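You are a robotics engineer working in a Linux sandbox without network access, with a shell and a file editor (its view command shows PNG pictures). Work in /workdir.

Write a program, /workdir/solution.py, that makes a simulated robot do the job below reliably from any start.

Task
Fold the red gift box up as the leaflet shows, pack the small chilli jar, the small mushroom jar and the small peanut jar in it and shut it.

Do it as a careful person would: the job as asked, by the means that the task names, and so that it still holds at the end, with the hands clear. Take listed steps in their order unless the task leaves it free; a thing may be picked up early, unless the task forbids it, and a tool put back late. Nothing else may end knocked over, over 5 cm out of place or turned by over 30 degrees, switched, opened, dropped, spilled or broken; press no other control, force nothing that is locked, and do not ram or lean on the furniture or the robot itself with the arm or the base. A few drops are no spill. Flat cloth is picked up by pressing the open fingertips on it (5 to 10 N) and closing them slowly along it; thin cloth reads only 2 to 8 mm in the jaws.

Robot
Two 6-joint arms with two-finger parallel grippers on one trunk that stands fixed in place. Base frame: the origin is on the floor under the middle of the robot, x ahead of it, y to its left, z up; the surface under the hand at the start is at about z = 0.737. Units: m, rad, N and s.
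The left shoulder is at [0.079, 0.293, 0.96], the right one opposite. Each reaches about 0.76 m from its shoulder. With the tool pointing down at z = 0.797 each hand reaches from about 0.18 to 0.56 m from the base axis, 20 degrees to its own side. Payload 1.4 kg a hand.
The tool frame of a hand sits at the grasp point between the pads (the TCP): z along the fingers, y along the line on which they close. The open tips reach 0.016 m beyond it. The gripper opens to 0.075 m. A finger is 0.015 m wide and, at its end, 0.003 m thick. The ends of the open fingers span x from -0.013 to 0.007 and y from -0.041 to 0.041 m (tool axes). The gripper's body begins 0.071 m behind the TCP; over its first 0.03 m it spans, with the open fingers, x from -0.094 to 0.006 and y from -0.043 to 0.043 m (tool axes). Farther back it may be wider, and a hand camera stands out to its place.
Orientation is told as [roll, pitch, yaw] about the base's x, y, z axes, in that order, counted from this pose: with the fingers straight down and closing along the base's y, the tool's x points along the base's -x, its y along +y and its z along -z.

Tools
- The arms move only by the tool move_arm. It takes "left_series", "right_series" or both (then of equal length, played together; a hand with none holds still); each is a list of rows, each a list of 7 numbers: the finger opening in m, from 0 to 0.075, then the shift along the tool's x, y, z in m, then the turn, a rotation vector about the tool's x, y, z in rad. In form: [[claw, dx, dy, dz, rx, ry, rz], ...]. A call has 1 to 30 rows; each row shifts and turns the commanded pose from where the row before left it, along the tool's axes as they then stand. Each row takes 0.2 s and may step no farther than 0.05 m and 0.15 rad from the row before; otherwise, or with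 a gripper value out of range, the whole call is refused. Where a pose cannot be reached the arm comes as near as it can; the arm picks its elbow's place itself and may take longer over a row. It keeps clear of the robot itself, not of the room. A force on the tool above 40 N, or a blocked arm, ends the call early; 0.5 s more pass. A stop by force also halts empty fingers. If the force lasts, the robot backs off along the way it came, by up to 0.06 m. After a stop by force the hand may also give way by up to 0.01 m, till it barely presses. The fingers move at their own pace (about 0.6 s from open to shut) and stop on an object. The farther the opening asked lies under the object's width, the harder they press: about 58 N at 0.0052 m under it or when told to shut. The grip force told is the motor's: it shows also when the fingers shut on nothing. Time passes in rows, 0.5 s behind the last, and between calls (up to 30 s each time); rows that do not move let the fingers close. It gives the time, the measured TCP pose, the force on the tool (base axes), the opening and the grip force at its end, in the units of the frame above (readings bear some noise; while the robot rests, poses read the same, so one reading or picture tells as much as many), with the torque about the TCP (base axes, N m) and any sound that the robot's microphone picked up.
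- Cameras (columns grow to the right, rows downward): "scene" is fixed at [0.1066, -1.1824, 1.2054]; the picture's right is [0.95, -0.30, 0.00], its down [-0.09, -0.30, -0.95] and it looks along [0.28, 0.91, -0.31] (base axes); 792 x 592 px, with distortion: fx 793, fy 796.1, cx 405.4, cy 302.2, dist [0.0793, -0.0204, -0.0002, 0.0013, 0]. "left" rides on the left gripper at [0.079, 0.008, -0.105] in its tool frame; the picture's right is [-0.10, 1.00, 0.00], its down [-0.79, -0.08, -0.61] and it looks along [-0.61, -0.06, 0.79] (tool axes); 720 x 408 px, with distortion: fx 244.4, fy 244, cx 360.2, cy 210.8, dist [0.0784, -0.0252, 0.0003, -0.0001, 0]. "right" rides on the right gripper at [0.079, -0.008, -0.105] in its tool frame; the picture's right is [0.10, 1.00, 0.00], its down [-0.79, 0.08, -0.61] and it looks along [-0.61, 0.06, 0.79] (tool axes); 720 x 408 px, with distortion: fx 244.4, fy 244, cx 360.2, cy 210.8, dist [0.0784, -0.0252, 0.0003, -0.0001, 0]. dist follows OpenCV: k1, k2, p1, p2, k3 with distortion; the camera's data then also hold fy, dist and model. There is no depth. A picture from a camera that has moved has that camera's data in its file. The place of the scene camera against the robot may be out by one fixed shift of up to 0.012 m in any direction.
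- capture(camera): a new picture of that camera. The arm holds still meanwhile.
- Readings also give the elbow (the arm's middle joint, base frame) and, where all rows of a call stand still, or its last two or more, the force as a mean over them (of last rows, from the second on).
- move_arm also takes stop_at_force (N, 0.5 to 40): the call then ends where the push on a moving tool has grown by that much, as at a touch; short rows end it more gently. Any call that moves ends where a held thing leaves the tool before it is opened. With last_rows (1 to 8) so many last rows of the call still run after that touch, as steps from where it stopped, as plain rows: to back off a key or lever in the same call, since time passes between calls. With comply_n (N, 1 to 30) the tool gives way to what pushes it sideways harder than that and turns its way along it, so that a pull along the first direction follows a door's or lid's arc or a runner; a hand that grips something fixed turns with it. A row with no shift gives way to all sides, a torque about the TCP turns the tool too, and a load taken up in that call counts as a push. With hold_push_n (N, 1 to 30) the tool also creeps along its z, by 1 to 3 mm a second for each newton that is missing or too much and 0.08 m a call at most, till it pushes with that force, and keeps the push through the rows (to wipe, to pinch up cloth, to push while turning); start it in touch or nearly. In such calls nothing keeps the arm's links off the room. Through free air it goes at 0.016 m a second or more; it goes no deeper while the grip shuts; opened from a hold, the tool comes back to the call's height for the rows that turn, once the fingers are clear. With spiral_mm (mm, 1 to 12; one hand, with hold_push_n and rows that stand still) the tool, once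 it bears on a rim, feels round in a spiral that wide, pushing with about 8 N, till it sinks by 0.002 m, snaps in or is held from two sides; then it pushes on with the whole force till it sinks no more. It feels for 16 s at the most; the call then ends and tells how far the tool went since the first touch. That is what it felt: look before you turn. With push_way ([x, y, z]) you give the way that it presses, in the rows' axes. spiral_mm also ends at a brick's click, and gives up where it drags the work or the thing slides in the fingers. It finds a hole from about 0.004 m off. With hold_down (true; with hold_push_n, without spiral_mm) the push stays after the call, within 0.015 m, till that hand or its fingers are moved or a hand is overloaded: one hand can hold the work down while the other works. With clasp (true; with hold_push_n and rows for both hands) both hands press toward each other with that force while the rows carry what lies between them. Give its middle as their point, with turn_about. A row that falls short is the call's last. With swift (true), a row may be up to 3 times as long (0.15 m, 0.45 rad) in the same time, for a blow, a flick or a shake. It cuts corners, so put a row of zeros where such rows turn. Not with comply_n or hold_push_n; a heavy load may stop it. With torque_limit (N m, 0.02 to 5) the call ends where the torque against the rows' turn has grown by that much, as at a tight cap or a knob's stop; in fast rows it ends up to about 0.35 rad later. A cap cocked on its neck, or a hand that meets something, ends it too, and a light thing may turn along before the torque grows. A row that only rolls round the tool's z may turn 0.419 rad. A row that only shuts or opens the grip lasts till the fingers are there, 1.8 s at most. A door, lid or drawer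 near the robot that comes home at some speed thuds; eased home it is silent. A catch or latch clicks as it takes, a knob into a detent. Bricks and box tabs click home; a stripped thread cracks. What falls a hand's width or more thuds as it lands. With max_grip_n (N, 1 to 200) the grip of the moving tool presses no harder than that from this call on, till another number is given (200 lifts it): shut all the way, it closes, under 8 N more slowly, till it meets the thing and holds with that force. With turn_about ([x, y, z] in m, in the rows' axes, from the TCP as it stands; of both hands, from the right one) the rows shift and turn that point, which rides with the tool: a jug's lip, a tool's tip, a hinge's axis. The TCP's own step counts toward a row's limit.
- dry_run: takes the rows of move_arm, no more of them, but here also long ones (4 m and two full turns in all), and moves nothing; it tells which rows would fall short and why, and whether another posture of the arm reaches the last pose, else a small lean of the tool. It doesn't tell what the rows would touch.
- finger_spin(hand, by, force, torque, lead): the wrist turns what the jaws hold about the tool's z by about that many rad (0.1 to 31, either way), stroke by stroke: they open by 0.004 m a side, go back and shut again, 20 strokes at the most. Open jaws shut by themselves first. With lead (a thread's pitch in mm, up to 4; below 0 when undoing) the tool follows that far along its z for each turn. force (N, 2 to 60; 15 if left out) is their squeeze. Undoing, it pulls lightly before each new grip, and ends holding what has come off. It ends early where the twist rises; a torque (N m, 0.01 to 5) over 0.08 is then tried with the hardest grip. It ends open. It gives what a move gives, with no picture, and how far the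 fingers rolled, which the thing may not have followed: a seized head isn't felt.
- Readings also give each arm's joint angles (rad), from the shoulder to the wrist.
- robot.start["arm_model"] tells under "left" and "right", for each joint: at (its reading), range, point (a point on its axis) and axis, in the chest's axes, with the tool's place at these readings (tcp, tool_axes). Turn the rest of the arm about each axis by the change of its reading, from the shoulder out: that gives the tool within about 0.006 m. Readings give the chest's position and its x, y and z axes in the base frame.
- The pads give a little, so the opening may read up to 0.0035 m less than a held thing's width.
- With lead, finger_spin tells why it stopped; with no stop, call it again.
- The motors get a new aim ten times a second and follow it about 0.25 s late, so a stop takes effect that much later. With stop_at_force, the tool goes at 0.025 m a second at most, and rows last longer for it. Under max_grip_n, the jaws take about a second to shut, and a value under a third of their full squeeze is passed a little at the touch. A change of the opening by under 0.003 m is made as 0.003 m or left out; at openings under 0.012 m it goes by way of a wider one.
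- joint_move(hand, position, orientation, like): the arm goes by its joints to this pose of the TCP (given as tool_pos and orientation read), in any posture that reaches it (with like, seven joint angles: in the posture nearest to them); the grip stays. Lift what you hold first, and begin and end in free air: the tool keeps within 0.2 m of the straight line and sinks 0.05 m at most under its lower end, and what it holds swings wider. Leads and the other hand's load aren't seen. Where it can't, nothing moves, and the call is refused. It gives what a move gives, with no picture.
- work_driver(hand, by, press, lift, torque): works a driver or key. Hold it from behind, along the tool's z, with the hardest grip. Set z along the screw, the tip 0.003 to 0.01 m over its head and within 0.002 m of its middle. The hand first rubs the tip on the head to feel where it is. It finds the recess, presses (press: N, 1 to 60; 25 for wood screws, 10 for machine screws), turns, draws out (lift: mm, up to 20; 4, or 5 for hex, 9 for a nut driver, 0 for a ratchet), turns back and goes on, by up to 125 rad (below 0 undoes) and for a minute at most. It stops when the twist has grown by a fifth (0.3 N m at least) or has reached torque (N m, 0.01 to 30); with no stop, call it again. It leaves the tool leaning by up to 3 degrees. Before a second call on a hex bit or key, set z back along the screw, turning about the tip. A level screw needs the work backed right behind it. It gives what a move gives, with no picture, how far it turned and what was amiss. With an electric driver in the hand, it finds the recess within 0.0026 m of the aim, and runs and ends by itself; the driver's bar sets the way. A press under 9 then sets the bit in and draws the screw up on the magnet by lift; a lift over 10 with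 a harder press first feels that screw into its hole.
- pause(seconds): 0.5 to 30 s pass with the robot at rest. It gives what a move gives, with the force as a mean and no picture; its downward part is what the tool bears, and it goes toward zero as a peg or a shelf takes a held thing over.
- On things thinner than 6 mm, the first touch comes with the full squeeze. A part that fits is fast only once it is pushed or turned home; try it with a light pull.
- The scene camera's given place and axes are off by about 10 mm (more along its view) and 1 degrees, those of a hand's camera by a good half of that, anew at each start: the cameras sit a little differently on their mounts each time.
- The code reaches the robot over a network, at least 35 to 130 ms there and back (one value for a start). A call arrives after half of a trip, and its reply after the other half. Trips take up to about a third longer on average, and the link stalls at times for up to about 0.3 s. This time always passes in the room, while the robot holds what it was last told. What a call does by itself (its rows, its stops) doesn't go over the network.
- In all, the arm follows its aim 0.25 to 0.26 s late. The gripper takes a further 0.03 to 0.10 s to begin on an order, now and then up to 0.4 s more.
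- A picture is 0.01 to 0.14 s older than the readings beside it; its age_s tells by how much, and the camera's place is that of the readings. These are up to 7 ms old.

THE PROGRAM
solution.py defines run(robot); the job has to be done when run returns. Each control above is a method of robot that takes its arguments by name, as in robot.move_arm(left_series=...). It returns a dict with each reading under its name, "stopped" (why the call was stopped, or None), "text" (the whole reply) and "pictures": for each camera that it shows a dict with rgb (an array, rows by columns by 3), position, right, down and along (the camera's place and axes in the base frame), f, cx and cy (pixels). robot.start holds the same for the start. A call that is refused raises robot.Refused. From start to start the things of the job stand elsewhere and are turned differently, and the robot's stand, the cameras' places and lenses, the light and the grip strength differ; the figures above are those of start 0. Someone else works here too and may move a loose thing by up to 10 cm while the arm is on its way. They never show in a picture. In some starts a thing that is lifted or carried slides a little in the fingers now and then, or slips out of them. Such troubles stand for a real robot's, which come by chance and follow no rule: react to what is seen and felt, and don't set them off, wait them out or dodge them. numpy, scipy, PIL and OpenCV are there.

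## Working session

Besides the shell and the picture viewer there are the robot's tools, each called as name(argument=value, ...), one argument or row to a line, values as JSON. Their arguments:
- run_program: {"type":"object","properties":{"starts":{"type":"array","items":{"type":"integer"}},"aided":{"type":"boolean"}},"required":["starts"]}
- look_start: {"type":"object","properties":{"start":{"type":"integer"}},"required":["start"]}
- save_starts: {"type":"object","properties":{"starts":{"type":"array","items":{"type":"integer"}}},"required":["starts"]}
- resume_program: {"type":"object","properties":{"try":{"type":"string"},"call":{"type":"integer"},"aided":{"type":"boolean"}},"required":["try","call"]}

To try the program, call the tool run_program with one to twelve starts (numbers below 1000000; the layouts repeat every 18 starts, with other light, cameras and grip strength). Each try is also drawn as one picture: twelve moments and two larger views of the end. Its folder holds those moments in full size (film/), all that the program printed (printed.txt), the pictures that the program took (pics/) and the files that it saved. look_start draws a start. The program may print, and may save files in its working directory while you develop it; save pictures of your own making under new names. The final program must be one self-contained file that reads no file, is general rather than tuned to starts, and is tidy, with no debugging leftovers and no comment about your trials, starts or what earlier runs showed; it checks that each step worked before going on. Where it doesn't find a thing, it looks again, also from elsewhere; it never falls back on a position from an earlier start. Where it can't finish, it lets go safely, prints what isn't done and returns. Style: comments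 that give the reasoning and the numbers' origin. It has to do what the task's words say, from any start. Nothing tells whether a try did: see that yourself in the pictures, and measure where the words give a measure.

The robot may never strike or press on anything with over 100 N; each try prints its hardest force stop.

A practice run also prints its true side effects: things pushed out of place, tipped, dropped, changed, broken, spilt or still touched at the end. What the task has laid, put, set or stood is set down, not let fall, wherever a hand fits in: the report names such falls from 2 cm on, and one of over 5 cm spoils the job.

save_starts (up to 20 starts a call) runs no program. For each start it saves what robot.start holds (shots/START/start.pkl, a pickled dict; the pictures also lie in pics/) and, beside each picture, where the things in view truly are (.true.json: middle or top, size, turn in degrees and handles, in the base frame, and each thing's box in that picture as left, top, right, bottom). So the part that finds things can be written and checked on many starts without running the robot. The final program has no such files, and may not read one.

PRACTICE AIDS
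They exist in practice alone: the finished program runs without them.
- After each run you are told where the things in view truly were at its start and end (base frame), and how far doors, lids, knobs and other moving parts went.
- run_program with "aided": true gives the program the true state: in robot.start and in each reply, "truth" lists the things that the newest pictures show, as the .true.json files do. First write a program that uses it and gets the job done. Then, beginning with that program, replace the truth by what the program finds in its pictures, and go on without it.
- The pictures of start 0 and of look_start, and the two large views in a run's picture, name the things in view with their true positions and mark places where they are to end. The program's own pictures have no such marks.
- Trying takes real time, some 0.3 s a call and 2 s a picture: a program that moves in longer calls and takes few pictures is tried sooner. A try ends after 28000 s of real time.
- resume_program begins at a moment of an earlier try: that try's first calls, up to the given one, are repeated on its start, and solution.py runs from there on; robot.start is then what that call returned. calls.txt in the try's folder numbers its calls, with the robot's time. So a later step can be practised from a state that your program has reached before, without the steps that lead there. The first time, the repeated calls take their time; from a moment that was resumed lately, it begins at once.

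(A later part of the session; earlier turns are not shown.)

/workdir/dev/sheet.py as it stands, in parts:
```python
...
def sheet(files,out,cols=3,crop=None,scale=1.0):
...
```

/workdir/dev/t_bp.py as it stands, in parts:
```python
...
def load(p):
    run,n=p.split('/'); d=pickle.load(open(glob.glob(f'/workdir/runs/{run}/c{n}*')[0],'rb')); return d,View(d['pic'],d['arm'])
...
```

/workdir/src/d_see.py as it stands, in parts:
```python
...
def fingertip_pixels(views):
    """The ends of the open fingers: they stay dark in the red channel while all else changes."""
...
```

run_program(
  starts=[19,35,23,31,21,25],
  aided=true,
)

```text
start 19: the program ran to its end; ended at 939 s after 640 calls; force stops 0; side effects: gift mushroom was dropped, not set down; gift peanut was dropped, not set down; small mushroom jar was let fall 7 cm into its place; small peanut jar was let fall 5 cm into its place; picture: runs/094_start19/film.png
truly, at the start (base frame, m): red gift box middle [0.379, 0.052, 0.749], turned -111.0 degrees; small chilli jar middle [0.373, 0.349, 0.767], turned 21.0 degrees; red gift box inside top [0.383, 0.051, 0.751], turned -111.0 degrees; small mushroom jar middle [0.726, 0.118, 0.767], turned -60.0 degrees; small peanut jar middle [0.432, -0.334, 0.767], turned 82.0 degrees; red gift box front wall middle [0.292, 0.087, 0.749], turned to 0.0 degrees (shut 90.0, open 0.0); red gift box left front ear middle [0.34, 0.205, 0.749], turned to -0.0 degrees (shut 90.0, open 0.0); red gift box right wall top middle [0.316, -0.108, 0.749], turned to 0.0 degrees (shut 90.0, open 0.0); red gift box right inner wall middle [0.303, -0.14, 0.749], turned to 0.0 degrees (shut 90.0, open 0.0); red gift box right outer wall middle [0.329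, -0.074, 0.749], turned to 0.0 degrees (shut 90.0, open 0.0); red gift box left outer wall middle [0.429, 0.179, 0.749], turned to 0.0 degrees (shut 90.0, open 0.0); red gift box left wall top middle [0.442, 0.212, 0.749], turned to 0.0 degrees (shut 90.0, open 0.0); red gift box right front ear middle [0.246, -0.032, 0.749], turned to -0.0 degrees (shut 90.0, open 0.0); red gift box right back ear middle [0.419, -0.1, 0.749], turned to 0.0 degrees (shut 90.0, open 0.0); red gift box left inner wall middle [0.455, 0.245, 0.749], turned to 0.0 degrees (shut 90.0, open 0.0); red gift box back wall middle [0.467, 0.018, 0.749], turned to -0.0 degrees (shut 90.0, open 0.0)
truly, at the end (base frame, m): red gift box middle [0.39, -0.003, 0.749], turned -91.0 degrees; small chilli jar middle [0.412, 0.043, 0.77], turned 10.0 degrees; red gift box inside top [0.394, -0.003, 0.751], turned -91.0 degrees; small mushroom jar middle [0.355, 0.008, 0.77], turned -45.0 degrees; small peanut jar middle [0.413, -0.051, 0.77], turned 86.0 degrees; red gift box right lid wing middle [0.451, -0.12, 0.875], turned to 1.2 degrees (shut 90.0, open 0.0); red gift box left lid wing middle [0.456, 0.112, 0.875], turned to 0.0 degrees (shut 90.0, open 0.0); red gift box left wall top middle [0.392, 0.097, 0.814], turned to 90.5 degrees (shut 90.0, open 0.0); red gift box right wall top middle [0.388, -0.103, 0.814], turned to 91.5 degrees (shut 90.0, open 0.0); red gift box left outer wall middle [0.392, 0.1, 0.782], turned to 89.6 degrees (shut 90.0, open 0.0); red gift box right outer wall middle [0.388, -0.107, 0.782], turned to 89.6 degrees (shut 90.0, open 0.0); red gift box left inner wall middle [0.392, 0.093, 0.782], turned to 88.9 degrees (shut 90.0, open 0.0); red gift box right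 inner wall middle [0.388, -0.099, 0.782], turned to 87.9 degrees (shut 90.0, open 0.0); red gift box right back ear middle [0.423, -0.104, 0.781], turned to 89.5 degrees (shut 90.0, open 0.0); red gift box tuck flap middle [0.456, -0.004, 0.963], turned to -0.0 degrees (shut 90.0, open 0.0); red gift box lid middle [0.454, -0.004, 0.874], turned to -0.7 degrees (shut 90.0, open 0.0)
truly, parts that move: red gift box front wall turns from 90 (shut) to 0 (open) degrees: 0 at the start, 0 to 137.5 on the way, 89.3 at the end; red gift box left front ear turns from 90 (shut) to 0 (open) degrees: -0 at the start, -4.3 to 171.9 on the way, 89.5 at the end; red gift box right wall top turns from 90 (shut) to 0 (open) degrees: 0 at the start, -0.2 to 99.4 on the way, 91.5 at the end; red gift box right inner wall turns from 90 (shut) to 0 (open) degrees: 0 at the start, 0 to 107.7 on the way, 87.9 at the end; red gift box right outer wall turns from 90 (shut) to 0 (open) degrees: 0 at the start, -6.6 to 90.4 on the way, 89.6 at the end; red gift box left outer wall turns from 90 (shut) to 0 (open) degrees: 0 at the start, -4.5 to 90.4 on the way, 89.6 at the end; red gift box left wall top turns from 90 (shut) to 0 (open) degrees: 0 at the start, -0.3 to 99.3 on the way, 90.5 at the end; red gift box right front ear turns from 90 (shut) to 0 (open) degrees: -0 at the start, -3.5 to 171.6 on the way, 89.5 at the end
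Could not fold the right wall: the back wall does not stand upright. Trying again.
311 fail the back wall does not stand upright right_side:393 draw_back:240 Le(-2,-1,-0)F(0,0,-0) Re(4,1,3)F(-0,0,-2) bw=87 box(-1,1,0,-0,0)
Could not pack the jars: the hand has no jar. Trying again.
451 fail the hand has no jar pack:150 stow:41 stow:154 set_down:104 Le(1,-1,0)F(-0,0,0) Re(1,-1,-2)F(-1,-0,1)
472 fail the hand has no jar pack:150 stow:41 stow:154 set_down:104 Le(1,-1,0)F(-0,0,0) Re(29,6,33)F(2,4,-15) l=-2
Could not pack the jars: the hand has no jar. Trying again.
533 fail the hand has no jar pack:150 stow:41 stow:154 set_down:104 Le(-0,-1,0)F(-0,0,0) Re(-1,-0,0)F(0,-0,0)
Could not pack the jars: the mushroom jar cannot be moved out of the way. Trying again.
569 fail the mushroom jar cannot be moved out of the way pack:145 park:129 Le(-1,4,-0)F(0,-2,-2) Re(-0,-1,-1)F(0,-0,0)
Could not pack the jars: the mushroom jar cannot be moved out of the way. Trying again.
604 fail the mushroom jar cannot be moved out of the way pack:145 park:129 Le(-1,1,0)F(0,-0,-0) Re(-1,-1,-0)F(0,0,0)
Could not pack the jars: the mushroom jar cannot be moved out of the way. Trying again.
639 fail the mushroom jar cannot be moved out of the way pack:145 park:129 Le(-1,0,1)F(0,-0,-0) Re(-1,-1,-1)F(0,0,-0)
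stopped before fails 640 1468

start 35: the program ran to its end; ended at 993 s after 720 calls; force stops 0; side effects: none; picture: runs/094_start35/film.png
truly, at the start (base frame, m): red gift box middle [0.252, -0.152, 0.746], turned -94.0 degrees; small chilli jar middle [0.243, 0.198, 0.764], turned 48.0 degrees; red gift box inside top [0.256, -0.153, 0.748], turned -94.0 degrees; small mushroom jar middle [0.437, 0.044, 0.764], turned 142.0 degrees; small peanut jar middle [0.316, -0.466, 0.764], turned -3.0 degrees; red gift box left wall top middle [0.264, 0.019, 0.746], turned to 0.0 degrees (shut 90.0, open 0.0); red gift box left inner wall middle [0.267, 0.054, 0.746], turned to 0.0 degrees (shut 90.0, open 0.0); red gift box right back ear middle [0.335, -0.286, 0.746], turned to 0.0 degrees (shut 90.0, open 0.0); red gift box left outer wall middle [0.262, -0.017, 0.746], turned to 0.0 degrees (shut 90.0, open 0.0); red gift box right outer wall middle [0.242, -0.288, 0.746], turned to 0.0 degrees (shut 90.0, open 0.0); red gift box right wall top middle [0.239, -0.324, 0.746], turned to 0.0 degrees (shut 90.0, open 0.0); red gift box left back ear middle [0.354, -0.032, 0.746], turned to 0.0 degrees (shut 90.0, open 0.0); red gift box right inner wall middle [0.237, -0.359, 0.746], turned to 0.0 degrees (shut 90.0, open 0.0); red gift box right lid wing middle [0.43, -0.282, 0.746], turned to 0.0 degrees (shut 90.0, open 0.0); red gift box left front ear middle [0.169, -0.018, 0.746], turned to -0.0 degrees (shut 90.0, open 0.0); red gift box back wall middle [0.346, -0.159, 0.746], turned to -0.0 degrees (shut 90.0, open 0.0)
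truly, at the end (base frame, m): red gift box middle [0.367, 0.02, 0.746], turned -98.0 degrees; small chilli jar middle [0.38, 0.397, 0.764], turned 153.0 degrees; red gift box inside top [0.371, 0.02, 0.748], turned -98.0 degrees; small mushroom jar middle [0.602, 0.176, 0.764], turned 163.0 degrees; small peanut jar middle [0.316, -0.466, 0.764], turned -3.0 degrees; red gift box right inner wall middle [0.343, -0.152, 0.791], turned to 1.0 degrees (shut 90.0, open 0.0); red gift box left front ear middle [0.34, 0.13, 0.783], turned to 79.8 degrees (shut 90.0, open 0.0); red gift box left inner wall middle [0.396, 0.225, 0.747], turned to 0.2 degrees (shut 90.0, open 0.0); red gift box right wall top middle [0.344, -0.147, 0.757], turned to 73.8 degrees (shut 90.0, open 0.0); red gift box left wall top middle [0.391, 0.191, 0.746], turned to 0.1 degrees (shut 90.0, open 0.0); red gift box left outer wall middle [0.386, 0.155, 0.746], turned to 0.2 degrees (shut 90.0, open 0.0); red gift box right front ear middle [0.309, -0.083, 0.782], turned to 68.6 degrees (shut 90.0, open 0.0); red gift box left back ear middle [0.445, 0.111, 0.788], turned to 88.5 degrees (shut 90.0, open 0.0); red gift box right outer wall middle [0.348, -0.114, 0.75], turned to 6.2 degrees (shut 90.0, open 0.0); red gift box right back ear middle [0.417, -0.088, 0.788], turned to 88.6 degrees (shut 90.0, open 0.0); red gift box right lid wing middle [0.496, -0.115, 0.838], turned to -0.4 degrees (shut 90.0, open 0.0)
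truly, parts that move: red gift box left wall top turns from 90 (shut) to 0 (open) degrees: 0 at the start, -0.3 to 1.2 on the way, 0.1 at the end; red gift box left inner wall turns from 90 (shut) to 0 (open) degrees: 0 at the start, 0 to 1.8 on the way, 0.2 at the end; red gift box right back ear turns from 90 (shut) to 0 (open) degrees: 0 at the start, 0 to 172 on the way, 88.6 at the end; red gift box left outer wall turns from 90 (shut) to 0 (open) degrees: 0 at the start, -3 to 1.5 on the way, 0.2 at the end; red gift box right outer wall turns from 90 (shut) to 0 (open) degrees: 0 at the start, -3.3 to 41.4 on the way, 6.2 at the end; red gift box right wall top turns from 90 (shut) to 0 (open) degrees: 0 at the start, -0.1 to 151 on the way, 73.8 at the end; red gift box left back ear turns from 90 (shut) to 0 (open) degrees: 0 at the start, 0 to 172 on the way, 88.5 at the end; red gift box right inner wall turns from 90 (shut) to 0 (open) degrees: 0 at the start, 0 to 14.4 on the way, 1 at the end
Could not fold the right wall: the right wall is not between the fingers. Trying again.
398 fail the right wall is not between the fingers right_side:395 fold_side:365 seat_side:341 Le(3,9,0)F(-6,1,-11) Re(-5,3,-1)F(2,-1,-2) fw=87 bw=90 lfe=91 lbe=91 row=6 rwt=83 riw=3
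Could not fold the right wall: the right wall is not between the fingers. Trying again.
502 fail the right wall is not between the fingers right_side:395 fold_side:365 seat_side:341 Le(1,0,-0)F(-1,0,-16) Re(-4,-1,-2)F(0,-0,1) fw=89 bw=90 lfe=90 lbe=90 rfe=57 rwt=77 riw=1
Could not fold the right wall: the right wall is not between the fingers. Trying again.
604 fail the right wall is not between the fingers right_side:395 fold_side:365 seat_side:341 Le(1,1,0)F(-1,0,-17) Re(-4,0,-1)F(1,-1,0) fw=86 bw=90 lfe=90 rfe=58 rbe=91 row=7 rwt=74
Could not fold the right wall: the right wall is not between the fingers. Trying again.
709 fail the right wall is not between the fingers right_side:395 fold_side:365 seat_side:341 Le(1,0,0)F(-2,0,-16) Re(-2,-1,-1)F(-0,-1,1) fw=89 bw=91 lfe=91 lbe=91 rfe=63 rbe=90 rlw=-0
Failed('it failed again and again') [('work', 222)]
719 fail Le(-1,-0,-0)F(0,0,1) Re(-1,0,-1)F(0,-1,1)

start 23: the program ran to its end; ended at 791 s after 563 calls; force stops 0; side effects: none; picture: runs/094_start23/film.png
truly, at the start (base frame, m): red gift box middle [0.315, -0.113, 0.734], turned -82.0 degrees; small chilli jar middle [0.35, 0.149, 0.752], turned -139.0 degrees; red gift box inside top [0.319, -0.113, 0.735], turned -82.0 degrees; small mushroom jar middle [0.4, 0.254, 0.752], turned -143.0 degrees; small peanut jar middle [0.372, -0.415, 0.752], turned 155.0 degrees; red gift box left inner wall middle [0.286, 0.092, 0.734], turned to 0.0 degrees (shut 90.0, open 0.0); red gift box left wall top middle [0.291, 0.057, 0.734], turned to 0.0 degrees (shut 90.0, open 0.0); red gift box left outer wall middle [0.296, 0.021, 0.734], turned to 0.0 degrees (shut 90.0, open 0.0); red gift box left back ear middle [0.389, 0.026, 0.734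], turned to 0.0 degrees (shut 90.0, open 0.0); red gift box left front ear middle [0.206, 0.0, 0.734], turned to -0.0 degrees (shut 90.0, open 0.0); red gift box left lid wing middle [0.484, 0.028, 0.734], turned to 0.0 degrees (shut 90.0, open 0.0); red gift box front wall middle [0.222, -0.126, 0.734], turned to 0.0 degrees (shut 90.0, open 0.0); red gift box right outer wall middle [0.334, -0.248, 0.734], turned to 0.0 degrees (shut 90.0, open 0.0); red gift box right front ear middle [0.241, -0.252, 0.734], turned to 0.0 degrees (shut 90.0, open 0.0); red gift box right wall top middle [0.339, -0.283, 0.734], turned to 0.0 degrees (shut 90.0, open 0.0); red gift box back wall middle [0.408, -0.1, 0.734], turned to 0.0 degrees (shut 90.0, open 0.0)
truly, at the end (base frame, m): red gift box left wall top middle [0.378, 0.092, 0.799], turned to 90.4 degrees (shut 90.0, open 0.0); red gift box right wall top middle [0.408, -0.106, 0.799], turned to 91.5 degrees (shut 90.0, open 0.0); red gift box left outer wall middle [0.377, 0.096, 0.767], turned to 89.6 degrees (shut 90.0, open 0.0); red gift box left lid wing middle [0.379, 0.084, 0.772], turned to 90.6 degrees (shut 90.0, open 0.0); red gift box right outer wall middle [0.409, -0.109, 0.767], turned to 89.6 degrees (shut 90.0, open 0.0); red gift box left inner wall middle [0.378, 0.089, 0.767], turned to 88.9 degrees (shut 90.0, open 0.0); red gift box right lid wing middle [0.407, -0.098, 0.772], turned to 90.0 degrees (shut 90.0, open 0.0); red gift box right inner wall middle [0.407, -0.102, 0.767], turned to 87.9 degrees (shut 90.0, open 0.0); red gift box lid middle [0.393, -0.007, 0.797], turned to 91.1 degrees (shut 90.0, open 0.0); red gift box front wall middle [0.332, -0.016, 0.766], turned to 89.2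 degrees (shut 90.0, open 0.0); red gift box tuck flap middle [0.335, -0.016, 0.765], turned to 88.5 degrees (shut 90.0, open 0.0); red gift box back wall middle [0.453, 0.003, 0.767], turned to 91.1 degrees (shut 90.0, open 0.0); leaflet middle [0.732, 0.069, 0.865], turned -85.0 degrees
truly, parts that move: red gift box left inner wall turns from 90 (shut) to 0 (open) degrees: 0 at the start, 0 to 107.5 on the way, 88.9 at the end; red gift box left wall top turns from 90 (shut) to 0 (open) degrees: 0 at the start, -0.3 to 99.3 on the way, 90.4 at the end; red gift box left outer wall turns from 90 (shut) to 0 (open) degrees: 0 at the start, -3.4 to 90.4 on the way, 89.6 at the end; red gift box left back ear turns from 90 (shut) to 0 (open) degrees: 0 at the start, 0 to 172 on the way, 89.6 at the end; red gift box left front ear turns from 90 (shut) to 0 (open) degrees: -0 at the start, -3.4 to 172 on the way, 89.5 at the end; red gift box left lid wing turns from 90 (shut) to 0 (open) degrees: 0 at the start, 0 to 172 on the way, 90.6 at the end; red gift box front wall turns from 90 (shut) to 0 (open) degrees: 0 at the start, 0 to 137 on the way, 89.2 at the end; red gift box right outer wall turns from 90 (shut) to 0 (open) degrees: 0 at the start, -4.9 to 90.4 on the way, 89.6 at the end
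DONE 563 1418

start 31: the program ran to its end; ended at 945 s after 650 calls; force stops 0; side effects: none; picture: runs/094_start31/film.png
truly, at the start (base frame, m): red gift box middle [0.314, 0.066, 0.737], turned -116.0 degrees; small chilli jar middle [0.433, 0.374, 0.755], turned -180.0 degrees; red gift box inside top [0.318, 0.064, 0.738], turned -116.0 degrees; small mushroom jar middle [0.529, 0.299, 0.755], turned -15.0 degrees; small peanut jar middle [0.352, -0.324, 0.755], turned -136.0 degrees; red gift box right outer wall middle [0.254, -0.056, 0.737], turned to 0.0 degrees (shut 90.0, open 0.0); red gift box right wall top middle [0.238, -0.088, 0.737], turned to 0.0 degrees (shut 90.0, open 0.0); red gift box right inner wall middle [0.222, -0.12, 0.737], turned to 0.0 degrees (shut 90.0, open 0.0); red gift box right back ear middle [0.34, -0.09, 0.737], turned to 0.0 degrees (shut 90.0, open 0.0); red gift box left inner wall middle [0.406, 0.251, 0.737], turned to 0.0 degrees (shut 90.0, open 0.0); red gift box left front ear middle [0.287, 0.221, 0.737], turned to -0.0 degrees (shut 90.0, open 0.0); red gift box left wall top middle [0.39, 0.22, 0.737], turned to 0.0 degrees (shut 90.0, open 0.0); red gift box right front ear middle [0.174, -0.007, 0.737], turned to -0.0 degrees (shut 90.0, open 0.0); red gift box left outer wall middle [0.374, 0.187, 0.737], turned to 0.0 degrees (shut 90.0, open 0.0); red gift box back wall middle [0.398, 0.024, 0.737], turned to -0.0 degrees (shut 90.0, open 0.0); red gift box front wall middle [0.23, 0.107, 0.737], turned to 0.0 degrees (shut 90.0, open 0.0)
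truly, at the end (base frame, m): red gift box middle [0.39, -0.007, 0.737], turned -87.0 degrees; red gift box right wall top middle [0.395, -0.107, 0.802], turned to 90.2 degrees (shut 90.0, open 0.0); red gift box left wall top middle [0.385, 0.093, 0.802], turned to 90.1 degrees (shut 90.0, open 0.0); red gift box right outer wall middle [0.395, -0.111, 0.77], turned to 89.6 degrees (shut 90.0, open 0.0); red gift box right lid wing middle [0.395, -0.099, 0.775], turned to 90.3 degrees (shut 90.0, open 0.0); red gift box right inner wall middle [0.395, -0.104, 0.77], turned to 89.1 degrees (shut 90.0, open 0.0); red gift box left outer wall middle [0.385, 0.096, 0.77], turned to 89.6 degrees (shut 90.0, open 0.0); red gift box left lid wing middle [0.386, 0.084, 0.775], turned to 90.3 degrees (shut 90.0, open 0.0); red gift box left inner wall middle [0.386, 0.089, 0.77], turned to 89.3 degrees (shut 90.0, open 0.0); red gift box lid middle [0.39, -0.007, 0.8], turned to 91.0 degrees (shut 90.0, open 0.0); red gift box front wall middle [0.328, -0.01, 0.769], turned to 89.2 degrees (shut 90.0, open 0.0); red gift box tuck flap middle [0.331, -0.01, 0.768], turned to 88.6 degrees (shut 90.0, open 0.0); red gift box back wall middle [0.451, -0.004, 0.77], turned to 91.2 degrees (shut 90.0, open 0.0)
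truly, parts that move: red gift box right outer wall turns from 90 (shut) to 0 (open) degrees: 0 at the start, -4.9 to 90.4 on the way, 89.6 at the end; red gift box right wall top turns from 90 (shut) to 0 (open) degrees: 0 at the start, -0.1 to 99.4 on the way, 90.2 at the end; red gift box right inner wall turns from 90 (shut) to 0 (open) degrees: 0 at the start, 0 to 110.8 on the way, 89.1 at the end; red gift box right back ear turns from 90 (shut) to 0 (open) degrees: 0 at the start, 0 to 172 on the way, 89.5 at the end; red gift box left inner wall turns from 90 (shut) to 0 (open) degrees: 0 at the start, 0 to 111.3 on the way, 89.3 at the end; red gift box left front ear turns from 90 (shut) to 0 (open) degrees: -0 at the start, -3.9 to 172 on the way, 89.5 at the end; red gift box left wall top turns from 90 (shut) to 0 (open) degrees: 0 at the start, -0.3 to 99.1 on the way, 90.1 at the end; red gift box right front ear turns from 90 (shut) to 0 (open) degrees: -0 at the start, -3 to 171.8 on the way, 89.5 at the end
Could not move the jars aside: a move ended early: stopped in row 3 (left hand): the held thing left the tool; the commanded pose is now the measured one. Trying again.
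51 fail a move ended early: stopped in row 3 (left hand): the held thing left the tool; the commanded pose is now the measured one clear_table:132 park:124 carry:92 move:274 Le(0,1,-3)F(-0,-0,1) Re(3,-2,-1)F(-1,0,2)
Could not move the jars aside: a move ended early: stopped in row 3 (left hand): the held thing left the tool; the commanded pose is now the measured one. Trying again.
75 fail a move ended early: stopped in row 3 (left hand): the held thing left the tool; the commanded pose is now the measured one clear_table:132 park:124 carry:92 move:274 Le(1,1,-3)F(-1,-0,1) Re(-1,-1,1)F(0,0,0)
Could not pack the jars: a move ended early: stopped in row 3 (left hand): the held thing left the tool; the commanded pose is now the measured one. Trying again.
487 fail a move ended early: stopped in row 3 (left hand): the held thing left the tool; the commanded pose is now the measured one pack:149 carry:92 move:274 Le(2,0,-1)F(-1,-1,2) Re(-1,-1,1)F(0,1,-1)
DONE 650 1576

start 21: the program ran to its end; ended at 883 s after 628 calls; force stops 0; side effects: none; picture: runs/094_start21/film.png
truly, at the start (base frame, m): red gift box middle [0.286, 0.086, 0.742], turned -112.0 degrees; small chilli jar middle [0.468, 0.379, 0.76], turned -60.0 degrees; red gift box inside top [0.289, 0.084, 0.743], turned -112.0 degrees; small mushroom jar middle [0.48, 0.288, 0.76], turned 101.0 degrees; small peanut jar middle [0.29, -0.356, 0.76], turned -115.0 degrees; red gift box left wall top middle [0.351, 0.245, 0.742], turned to 0.0 degrees (shut 90.0, open 0.0); red gift box left inner wall middle [0.365, 0.277, 0.742], turned to 0.0 degrees (shut 90.0, open 0.0); red gift box left outer wall middle [0.338, 0.212, 0.742], turned to 0.0 degrees (shut 90.0, open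 0.0); red gift box left back ear middle [0.42, 0.168, 0.742], turned to 0.0 degrees (shut 90.0, open 0.0); red gift box right outer wall middle [0.234, -0.04, 0.742], turned to 0.0 degrees (shut 90.0, open 0.0); red gift box left front ear middle [0.249, 0.239, 0.742], turned to -0.0 degrees (shut 90.0, open 0.0); red gift box right wall top middle [0.22, -0.073, 0.742], turned to 0.0 degrees (shut 90.0, open 0.0); red gift box right back ear middle [0.322, -0.067, 0.742], turned to 0.0 degrees (shut 90.0, open 0.0); red gift box right inner wall middle [0.206, -0.105, 0.742], turned to 0.0 degrees (shut 90.0, open 0.0); red gift box right front ear middle [0.151, 0.004, 0.742], turned to -0.0 degrees (shut 90.0, open 0.0); red gift box left lid wing middle [0.503, 0.122, 0.742], turned to 0.0 degrees (shut 90.0, open 0.0)
truly, at the end (base frame, m): red gift box middle [0.411, -0.002, 0.742], turned -82.0 degrees; red gift box left wall top middle [0.397, 0.098, 0.807], turned to 90.4 degrees (shut 90.0, open 0.0); red gift box right wall top middle [0.424, -0.101, 0.807], turned to 92.7 degrees (shut 90.0, open 0.0); red gift box left outer wall middle [0.397, 0.101, 0.774], turned to 89.6 degrees (shut 90.0, open 0.0); red gift box left lid wing middle [0.399, 0.09, 0.78], turned to 90.0 degrees (shut 90.0, open 0.0); red gift box right outer wall middle [0.425, -0.104, 0.774], turned to 89.6 degrees (shut 90.0, open 0.0); red gift box left inner wall middle [0.398, 0.094, 0.775], turned to 88.9 degrees (shut 90.0, open 0.0); red gift box right lid wing middle [0.424, -0.092, 0.78], turned to 90.8 degrees (shut 90.0, open 0.0); red gift box right inner wall middle [0.424, -0.097, 0.774], turned to 86.7 degrees (shut 90.0, open 0.0); red gift box lid middle [0.411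, -0.002, 0.804], turned to 91.0 degrees (shut 90.0, open 0.0); red gift box front wall middle [0.349, -0.01, 0.774], turned to 89.2 degrees (shut 90.0, open 0.0); red gift box tuck flap middle [0.352, -0.01, 0.773], turned to 88.6 degrees (shut 90.0, open 0.0); red gift box back wall middle [0.471, 0.007, 0.774], turned to 91.2 degrees (shut 90.0, open 0.0)
truly, parts that move: red gift box left wall top turns from 90 (shut) to 0 (open) degrees: 0 at the start, -0.2 to 99 on the way, 90.4 at the end; red gift box left inner wall turns from 90 (shut) to 0 (open) degrees: 0 at the start, 0 to 110.6 on the way, 88.9 at the end; red gift box left outer wall turns from 90 (shut) to 0 (open) degrees: 0 at the start, -4.9 to 90.4 on the way, 89.6 at the end; red gift box left back ear turns from 90 (shut) to 0 (open) degrees: 0 at the start, 0 to 172 on the way, 89.5 at the end; red gift box right outer wall turns from 90 (shut) to 0 (open) degrees: 0 at the start, -5.8 to 90.4 on the way, 89.6 at the end; red gift box left front ear turns from 90 (shut) to 0 (open) degrees: -0 at the start, -3.7 to 171.9 on the way, 89.5 at the end; red gift box right wall top turns from 90 (shut) to 0 (open) degrees: 0 at the start, -0.1 to 99.5 on the way, 92.7 at the end; red gift box right back ear turns from 90 (shut) to 0 (open) degrees: 0 at the start, 0 to 172 on the way, 89.6 at the end
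Could not move the jars aside: the peanut jar is no longer where it was. Trying again.
18 fail the peanut jar is no longer where it was clear_table:132 park:123 pick:73 Le(-3,-4,2)F(0,-0,1) Re(1,1,1)F(0,0,-1)
Could not move the jars aside: a move ended early: right hand out of reach, approached as far as the arm can: row 1 (row 1: the arm would meet the robot's body; short by 0.009 m and 0.0 rad). Trying again.
42 fail a move ended early: right hand out of reach, approached as far as the arm can: row 1 (row 1: the arm would meet the robot's body; short by 0.009 m and clear_table:132 park:123 pick:74 follow:319 Le(-2,-0,-1)F(0,0,1) Re(-7,11,26)F(10,-12,-45)
DONE 628 1536

start 25: the program ran to its end; ended at 841 s after 573 calls; force stops 0; side effects: none; picture: runs/094_start25/film.png
truly, at the start (base frame, m): red gift box middle [0.396, -0.149, 0.737], turned -61.0 degrees; small chilli jar middle [0.512, 0.233, 0.755], turned -111.0 degrees; red gift box inside top [0.399, -0.147, 0.739], turned -61.0 degrees; small mushroom jar middle [0.401, 0.12, 0.755], turned 162.0 degrees; small peanut jar middle [0.468, -0.469, 0.755], turned -176.0 degrees; red gift box front wall middle [0.314, -0.194, 0.737], turned to 0.0 degrees (shut 90.0, open 0.0); red gift box left inner wall middle [0.296, 0.033, 0.737], turned to 0.0 degrees (shut 90.0, open 0.0); red gift box left wall top middle [0.313, 0.002, 0.737], turned to 0.0 degrees (shut 90.0, open 0.0); red gift box right front ear middle [0.376, -0.305, 0.737], turned to -0.0 degrees (shut 90.0, open 0.0); red gift box left outer wall middle [0.33, -0.029, 0.737], turned to 0.0 degrees (shut 90.0, open 0.0); red gift box left back ear middle [0.415, 0.008, 0.737], turned to 0.0 degrees (shut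 90.0, open 0.0); red gift box right outer wall middle [0.461, -0.268, 0.737], turned to 0.0 degrees (shut 90.0, open 0.0); red gift box left front ear middle [0.253, -0.082, 0.737], turned to -0.0 degrees (shut 90.0, open 0.0); red gift box right wall top middle [0.479, -0.299, 0.737], turned to 0.0 degrees (shut 90.0, open 0.0); red gift box back wall middle [0.478, -0.103, 0.737], turned to -0.0 degrees (shut 90.0, open 0.0); red gift box left lid wing middle [0.504, 0.044, 0.737], turned to 0.0 degrees (shut 90.0, open 0.0)
truly, at the end (base frame, m): red gift box middle [0.411, 0.003, 0.737], turned -84.0 degrees; red gift box left wall top middle [0.401, 0.103, 0.802], turned to 90.6 degrees (shut 90.0, open 0.0); red gift box right wall top middle [0.422, -0.096, 0.802], turned to 91.1 degrees (shut 90.0, open 0.0); red gift box left outer wall middle [0.4, 0.106, 0.77], turned to 89.6 degrees (shut 90.0, open 0.0); red gift box left lid wing middle [0.402, 0.095, 0.776], turned to 90.4 degrees (shut 90.0, open 0.0); red gift box left inner wall middle [0.401, 0.099, 0.77], turned to 88.7 degrees (shut 90.0, open 0.0); red gift box right outer wall middle [0.422, -0.1, 0.77], turned to 89.6 degrees (shut 90.0, open 0.0); red gift box right lid wing middle [0.421, -0.088, 0.776], turned to 90.9 degrees (shut 90.0, open 0.0); red gift box right inner wall middle [0.422, -0.092, 0.77], turned to 88.3 degrees (shut 90.0, open 0.0); red gift box lid middle [0.412, 0.003, 0.8], turned to 91.0 degrees (shut 90.0, open 0.0); red gift box front wall middle [0.35, -0.003, 0.77], turned to 89.2 degrees (shut 90.0, open 0.0); red gift box tuck flap middle [0.353, -0.003, 0.769], turned to 88.6 degrees (shut 90.0, open 0.0); red gift box back wall middle [0.472, 0.01, 0.77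], turned to 91.2 degrees (shut 90.0, open 0.0)
truly, parts that move: red gift box front wall turns from 90 (shut) to 0 (open) degrees: 0 at the start, 0 to 137.2 on the way, 89.2 at the end; red gift box left inner wall turns from 90 (shut) to 0 (open) degrees: 0 at the start, 0 to 107.9 on the way, 88.7 at the end; red gift box left wall top turns from 90 (shut) to 0 (open) degrees: 0 at the start, -0.3 to 98.9 on the way, 90.6 at the end; red gift box right front ear turns from 90 (shut) to 0 (open) degrees: -0 at the start, -3 to 171.8 on the way, 89.5 at the end; red gift box left outer wall turns from 90 (shut) to 0 (open) degrees: 0 at the start, -4.1 to 90.4 on the way, 89.6 at the end; red gift box left back ear turns from 90 (shut) to 0 (open) degrees: 0 at the start, 0 to 172 on the way, 89.6 at the end; red gift box right outer wall turns from 90 (shut) to 0 (open) degrees: 0 at the start, -4.8 to 90.4 on the way, 89.6 at the end; red gift box left front ear turns from 90 (shut) to 0 (open) degrees: -0 at the start, -3.7 to 172 on the way, 89.5 at the end
DONE 573 1480
```

```bash
cd /workdir
awk '/== fold the right wall/{p++} p' runs/094_start35/log.txt | cut -c1-150 | head -22; ls runs/094_start35 | grep -E '^c3[0-5]' | cut -c1-10 | tr '\n' ' '; for s in 19 23 31 21 25; do echo "-- $s"; awk '/== fold the right wall/{p++} p' runs/094_start$s/log.txt | cut -c1-110 | sed -n '2,4p'; done
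```

```text
290 == fold the right wall t=709/442 fw=61 bw=28 lfe=88 lbe=88
299 pinch 2.1 Re(2,0,3)F(-0,-0,-1) bw=34
305 drawn Re(7,2,7)F(1,1,-5) bw=90 box(2,3,0,-0,0)
307 track (386,1,-1) e(-0.4,-1.7,0.1) fw=62/61 bw=87/90 l=9/6 0.6s
313 drawn Le(-1,-1,-0)F(1,0,-12)
315 drawn Le(-2,-1,3)F(4,-1,-16) box(1,1,0,-0,0)
316 eased Le(-0,0,-0)F(1,-0,-7)
320 backed Le(1,-1,2)F(-3,1,-6) lfe=87
321 pinch 2.1 Le(1,0,2)F(-3,1,-6) lfe=91 lbe=90
327 track (387,4,-1) e(0.6,1.3,-0.6) fw=87/87 bw=90/90 l=6/6 0.6s
331 down Le(1,0,1)F(-1,0,-17) Re(1,0,0)F(0,0,-4) fw=87 box(-0,-1,0,1,0)
332 push Re(1,-5,0)F(-0,6,-3)
333 pry 7 Re(0,0,-1)F(-0,5,1) row=3
334 pry 18 Re(-0,0,2)F(-0,5,0) rwt=8 riw=7
335 pry 68 Re(-2,9,-4)F(-1,1,2) row=9 rwt=51 riw=14
339 track (387,3,-1) e(0.7,0.2,-0.3) fw=88/87 bw=90/90 l=6/6 rwt=23 0.6s
342 raise Re(-1,2,4)F(0,0,0) row=0 rwt=22 riw=3
343 raise Re(1,2,-2)F(-0,0,1) row=12 rwt=32 riw=6
344 raise Re(1,-2,-3)F(-0,0,1) row=32 rwt=37 riw=8
345 raise Re(5,-21,-8)F(1,6,-1) row=41 rwt=45 riw=10 box(2,1,0,2,0)
346 raise Re(15,-54,-16)F(-1,13,-2) row=37 rwt=54 box(6,13,0,4,0)
347 roll 68.0 68.2 Re(-6,7,-0)F(-0,2,-1) row=35 rwt=100
c306_right c307_left_ c326_left_ c327_right c338_left_ c339_right -- 19
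291 pinch 2.1 Re(-1,-0,-1)F(0,-0,1) bw=36 box(2,-1,0,-0,0)
296 drawn Re(-1,-1,-0)F(1,0,-1) bw=85
298 track (387,-2,-1) e(-0.5,-3.0,-0.2) fw=60/61 bw=83/85 l=3/0 0.7s
-- 23
292 pinch 2.0 Re(1,1,0)F(-1,-0,-2) bw=34 rbe=90 box(1,-2,0,-0,0)
298 drawn Re(2,0,3)F(2,1,-4) bw=90 box(-4,-1,0,1,0)
300 track (383,-2,1) e(-0.3,-0.0,0.3) fw=61/61 bw=89/90 l=4/4 0.8s
-- 31
340 pinch 2.2 Re(-0,-1,-2)F(0,-0,2) bw=35
345 drawn Re(-1,0,-1)F(0,0,-1) bw=85 box(-1,-0,0,-1,2)
347 track (382,-2,-2) e(-2.4,-1.1,-0.4) fw=62/62 bw=83/85 l=5/2 0.6s
-- 21
344 pinch 2.2 Re(-2,-1,-1)F(0,0,1) bw=35 rbe=90
348 drawn Re(0,0,1)F(-1,-0,1) bw=86 box(3,-1,0,-0,1)
350 track (388,-2,-1) e(-0.5,-0.4,-0.2) fw=60/61 bw=85/86 l=4/2 0.6s
-- 25
296 pinch 2.2 Re(-0,-0,1)F(0,-0,0) bw=35
302 drawn Re(1,1,1)F(1,0,-2) bw=86 box(4,1,0,0,2)
304 track (391,1,0) e(0.1,-1.5,-0.0) fw=60/63 bw=85/86 l=5/3 0.7s
```

```bash
cd /workdir && grep -E "gauge|survey|^(1[3-6][0-9]) (back|set|track|pinch)|^290 track" runs/094_start35/log.txt | cut -c1-130; python3 - <<'E'
import sys,pickle,glob,re; sys.path.insert(0,'/workdir/dev')
from harness import *
np.set_printoptions(precision=3)
ims=[]
for r in ('094_start35','094_start25','094_start23'):
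    f=sorted(glob.glob(f'/workdir/runs/{r}/s2*.pkl'))[0]; s=pickle.load(open(f,'rb'))
    for n in('left','right'):
        a=s[n]; vs=[v for R in s['rounds'] for v,_ in R if v.arm is a]; t=fingertip_pixels(vs)
        print(r[-2:],n[0],len(vs),np.round(t.ravel(),1),np.round(a.errors/ERROR_SIZES,1))
        im=cv2.resize(vs[-1].rgb[150:230,270:450,::-1],None,fx=4,fy=4,interpolation=cv2.INTER_CUBIC)
        for p in t: cv2.circle(im,tuple(np.round((p-(270,150)+.5)*4-.5).astype(int)),3,(0,255,0),-1)
        ims.append(im)
common.sheet(ims[:4],'/workdir/out/a.png',cols=2)
E
```

```text
15 survey 8 1.3 Le(13,4,3)F(0,0,0) Re(12,25,5)F(0,-0,-0)
gauge [13.6  3.8 -1.4] 0.9
95 survey 9 2.1 Le(1,1,-4)F(-0,-0,-0) Re(0,4,-3)F(0,-2,2) box(1,-1,2,-0,0)
gauge [10.6  4.8 -3.7] 1.0
133 track (312,2,2) e(-1.5,-0.1,0.0) bw=32 rbe=27/28 0.9s
140 pinch 2.1 Le(1,-1,1)F(1,-0,-24) Re(-1,1,-0)F(0,-0,-0) bw=29 l=3 rlw=15
141 back 65 Re(2,-0,1)F(-1,1,0) bw=65 l=6 rlw=7
142 back 90 Re(1,0,2)F(-0,1,-1) rlw=0
143 back 110 Re(12,-0,7)F(-3,-0,-1) l=22 low=-2 row=-2 rwt=2 rlw=-3 box(2,0,2,-0,0)
145 set liw=2
152 track (312,2,3) e(-1.3,-0.1,0.5) bw=45 l=7 rbe=26/28 0.9s
167 track (421,-1,-0) e(0.6,-0.2,-0.2) bw=41 l=7 rbe=26/28 0.6s
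290 track (384,0,-0) e(-0.3,0.2,-0.1) fw=61 bw=33 l=8 lfe=86/88 lbe=92/88 1.6s
35 l 8 [284.9 189.5 437.8 177.3] [-0.4 -0.3  0.6 -0.3  0.8 -0.4  0.8 -0.2 -0.2 -0.3 -0.5  0.2 -1.5 -0.   2.  -0.  -0.1 -0.4]
35 r 9 [303.1 182.5 437.3 193.2] [ 0.5 -0.2  0.4 -2.2 -0.5 -1.  -0.8  0.2  0.2 -0.6 -0.2  0.2  0.5 -1.3 -0.5 -0.4  0.6  0. ]
25 l 10 [289.  194.2 429.9 182.5] [ 0.3  0.1  0.1  0.2 -0.1  0.2 -0.5  0.1  0.1  0.1 -0.7 -0.1  0.2  0.2  0.6 -0.5 -0.7 -0.5]
25 r 10 [282.2 179.5 423.8 192.2] [-0.2 -0.1  0.1  1.1  0.  -0.4  0.5 -0.1 -0.1 -0.2 -0.6 -0.1  0.3  0.4  0.7 -0.7 -1.2 -0.9]
23 l 10 [281.1 191.4 423.4 179. ] [-0.4  0.6 -0.1  0.5 -0.2 -1.2  1.   0.1 -0.2  0.3 -1.9  0.2 -0.4  1.1  0.7 -0.2 -0.5  0.1]
23 r 10 [291.8 179.5 435.3 191.4] [ 0.7  0.6 -0.7 -1.1  0.  -1.4 -1.  -0.1  0.2 -0.4 -1.1  0.4 -0.1 -0.5  1.1 -0.6 -1.3 -0.2]
```

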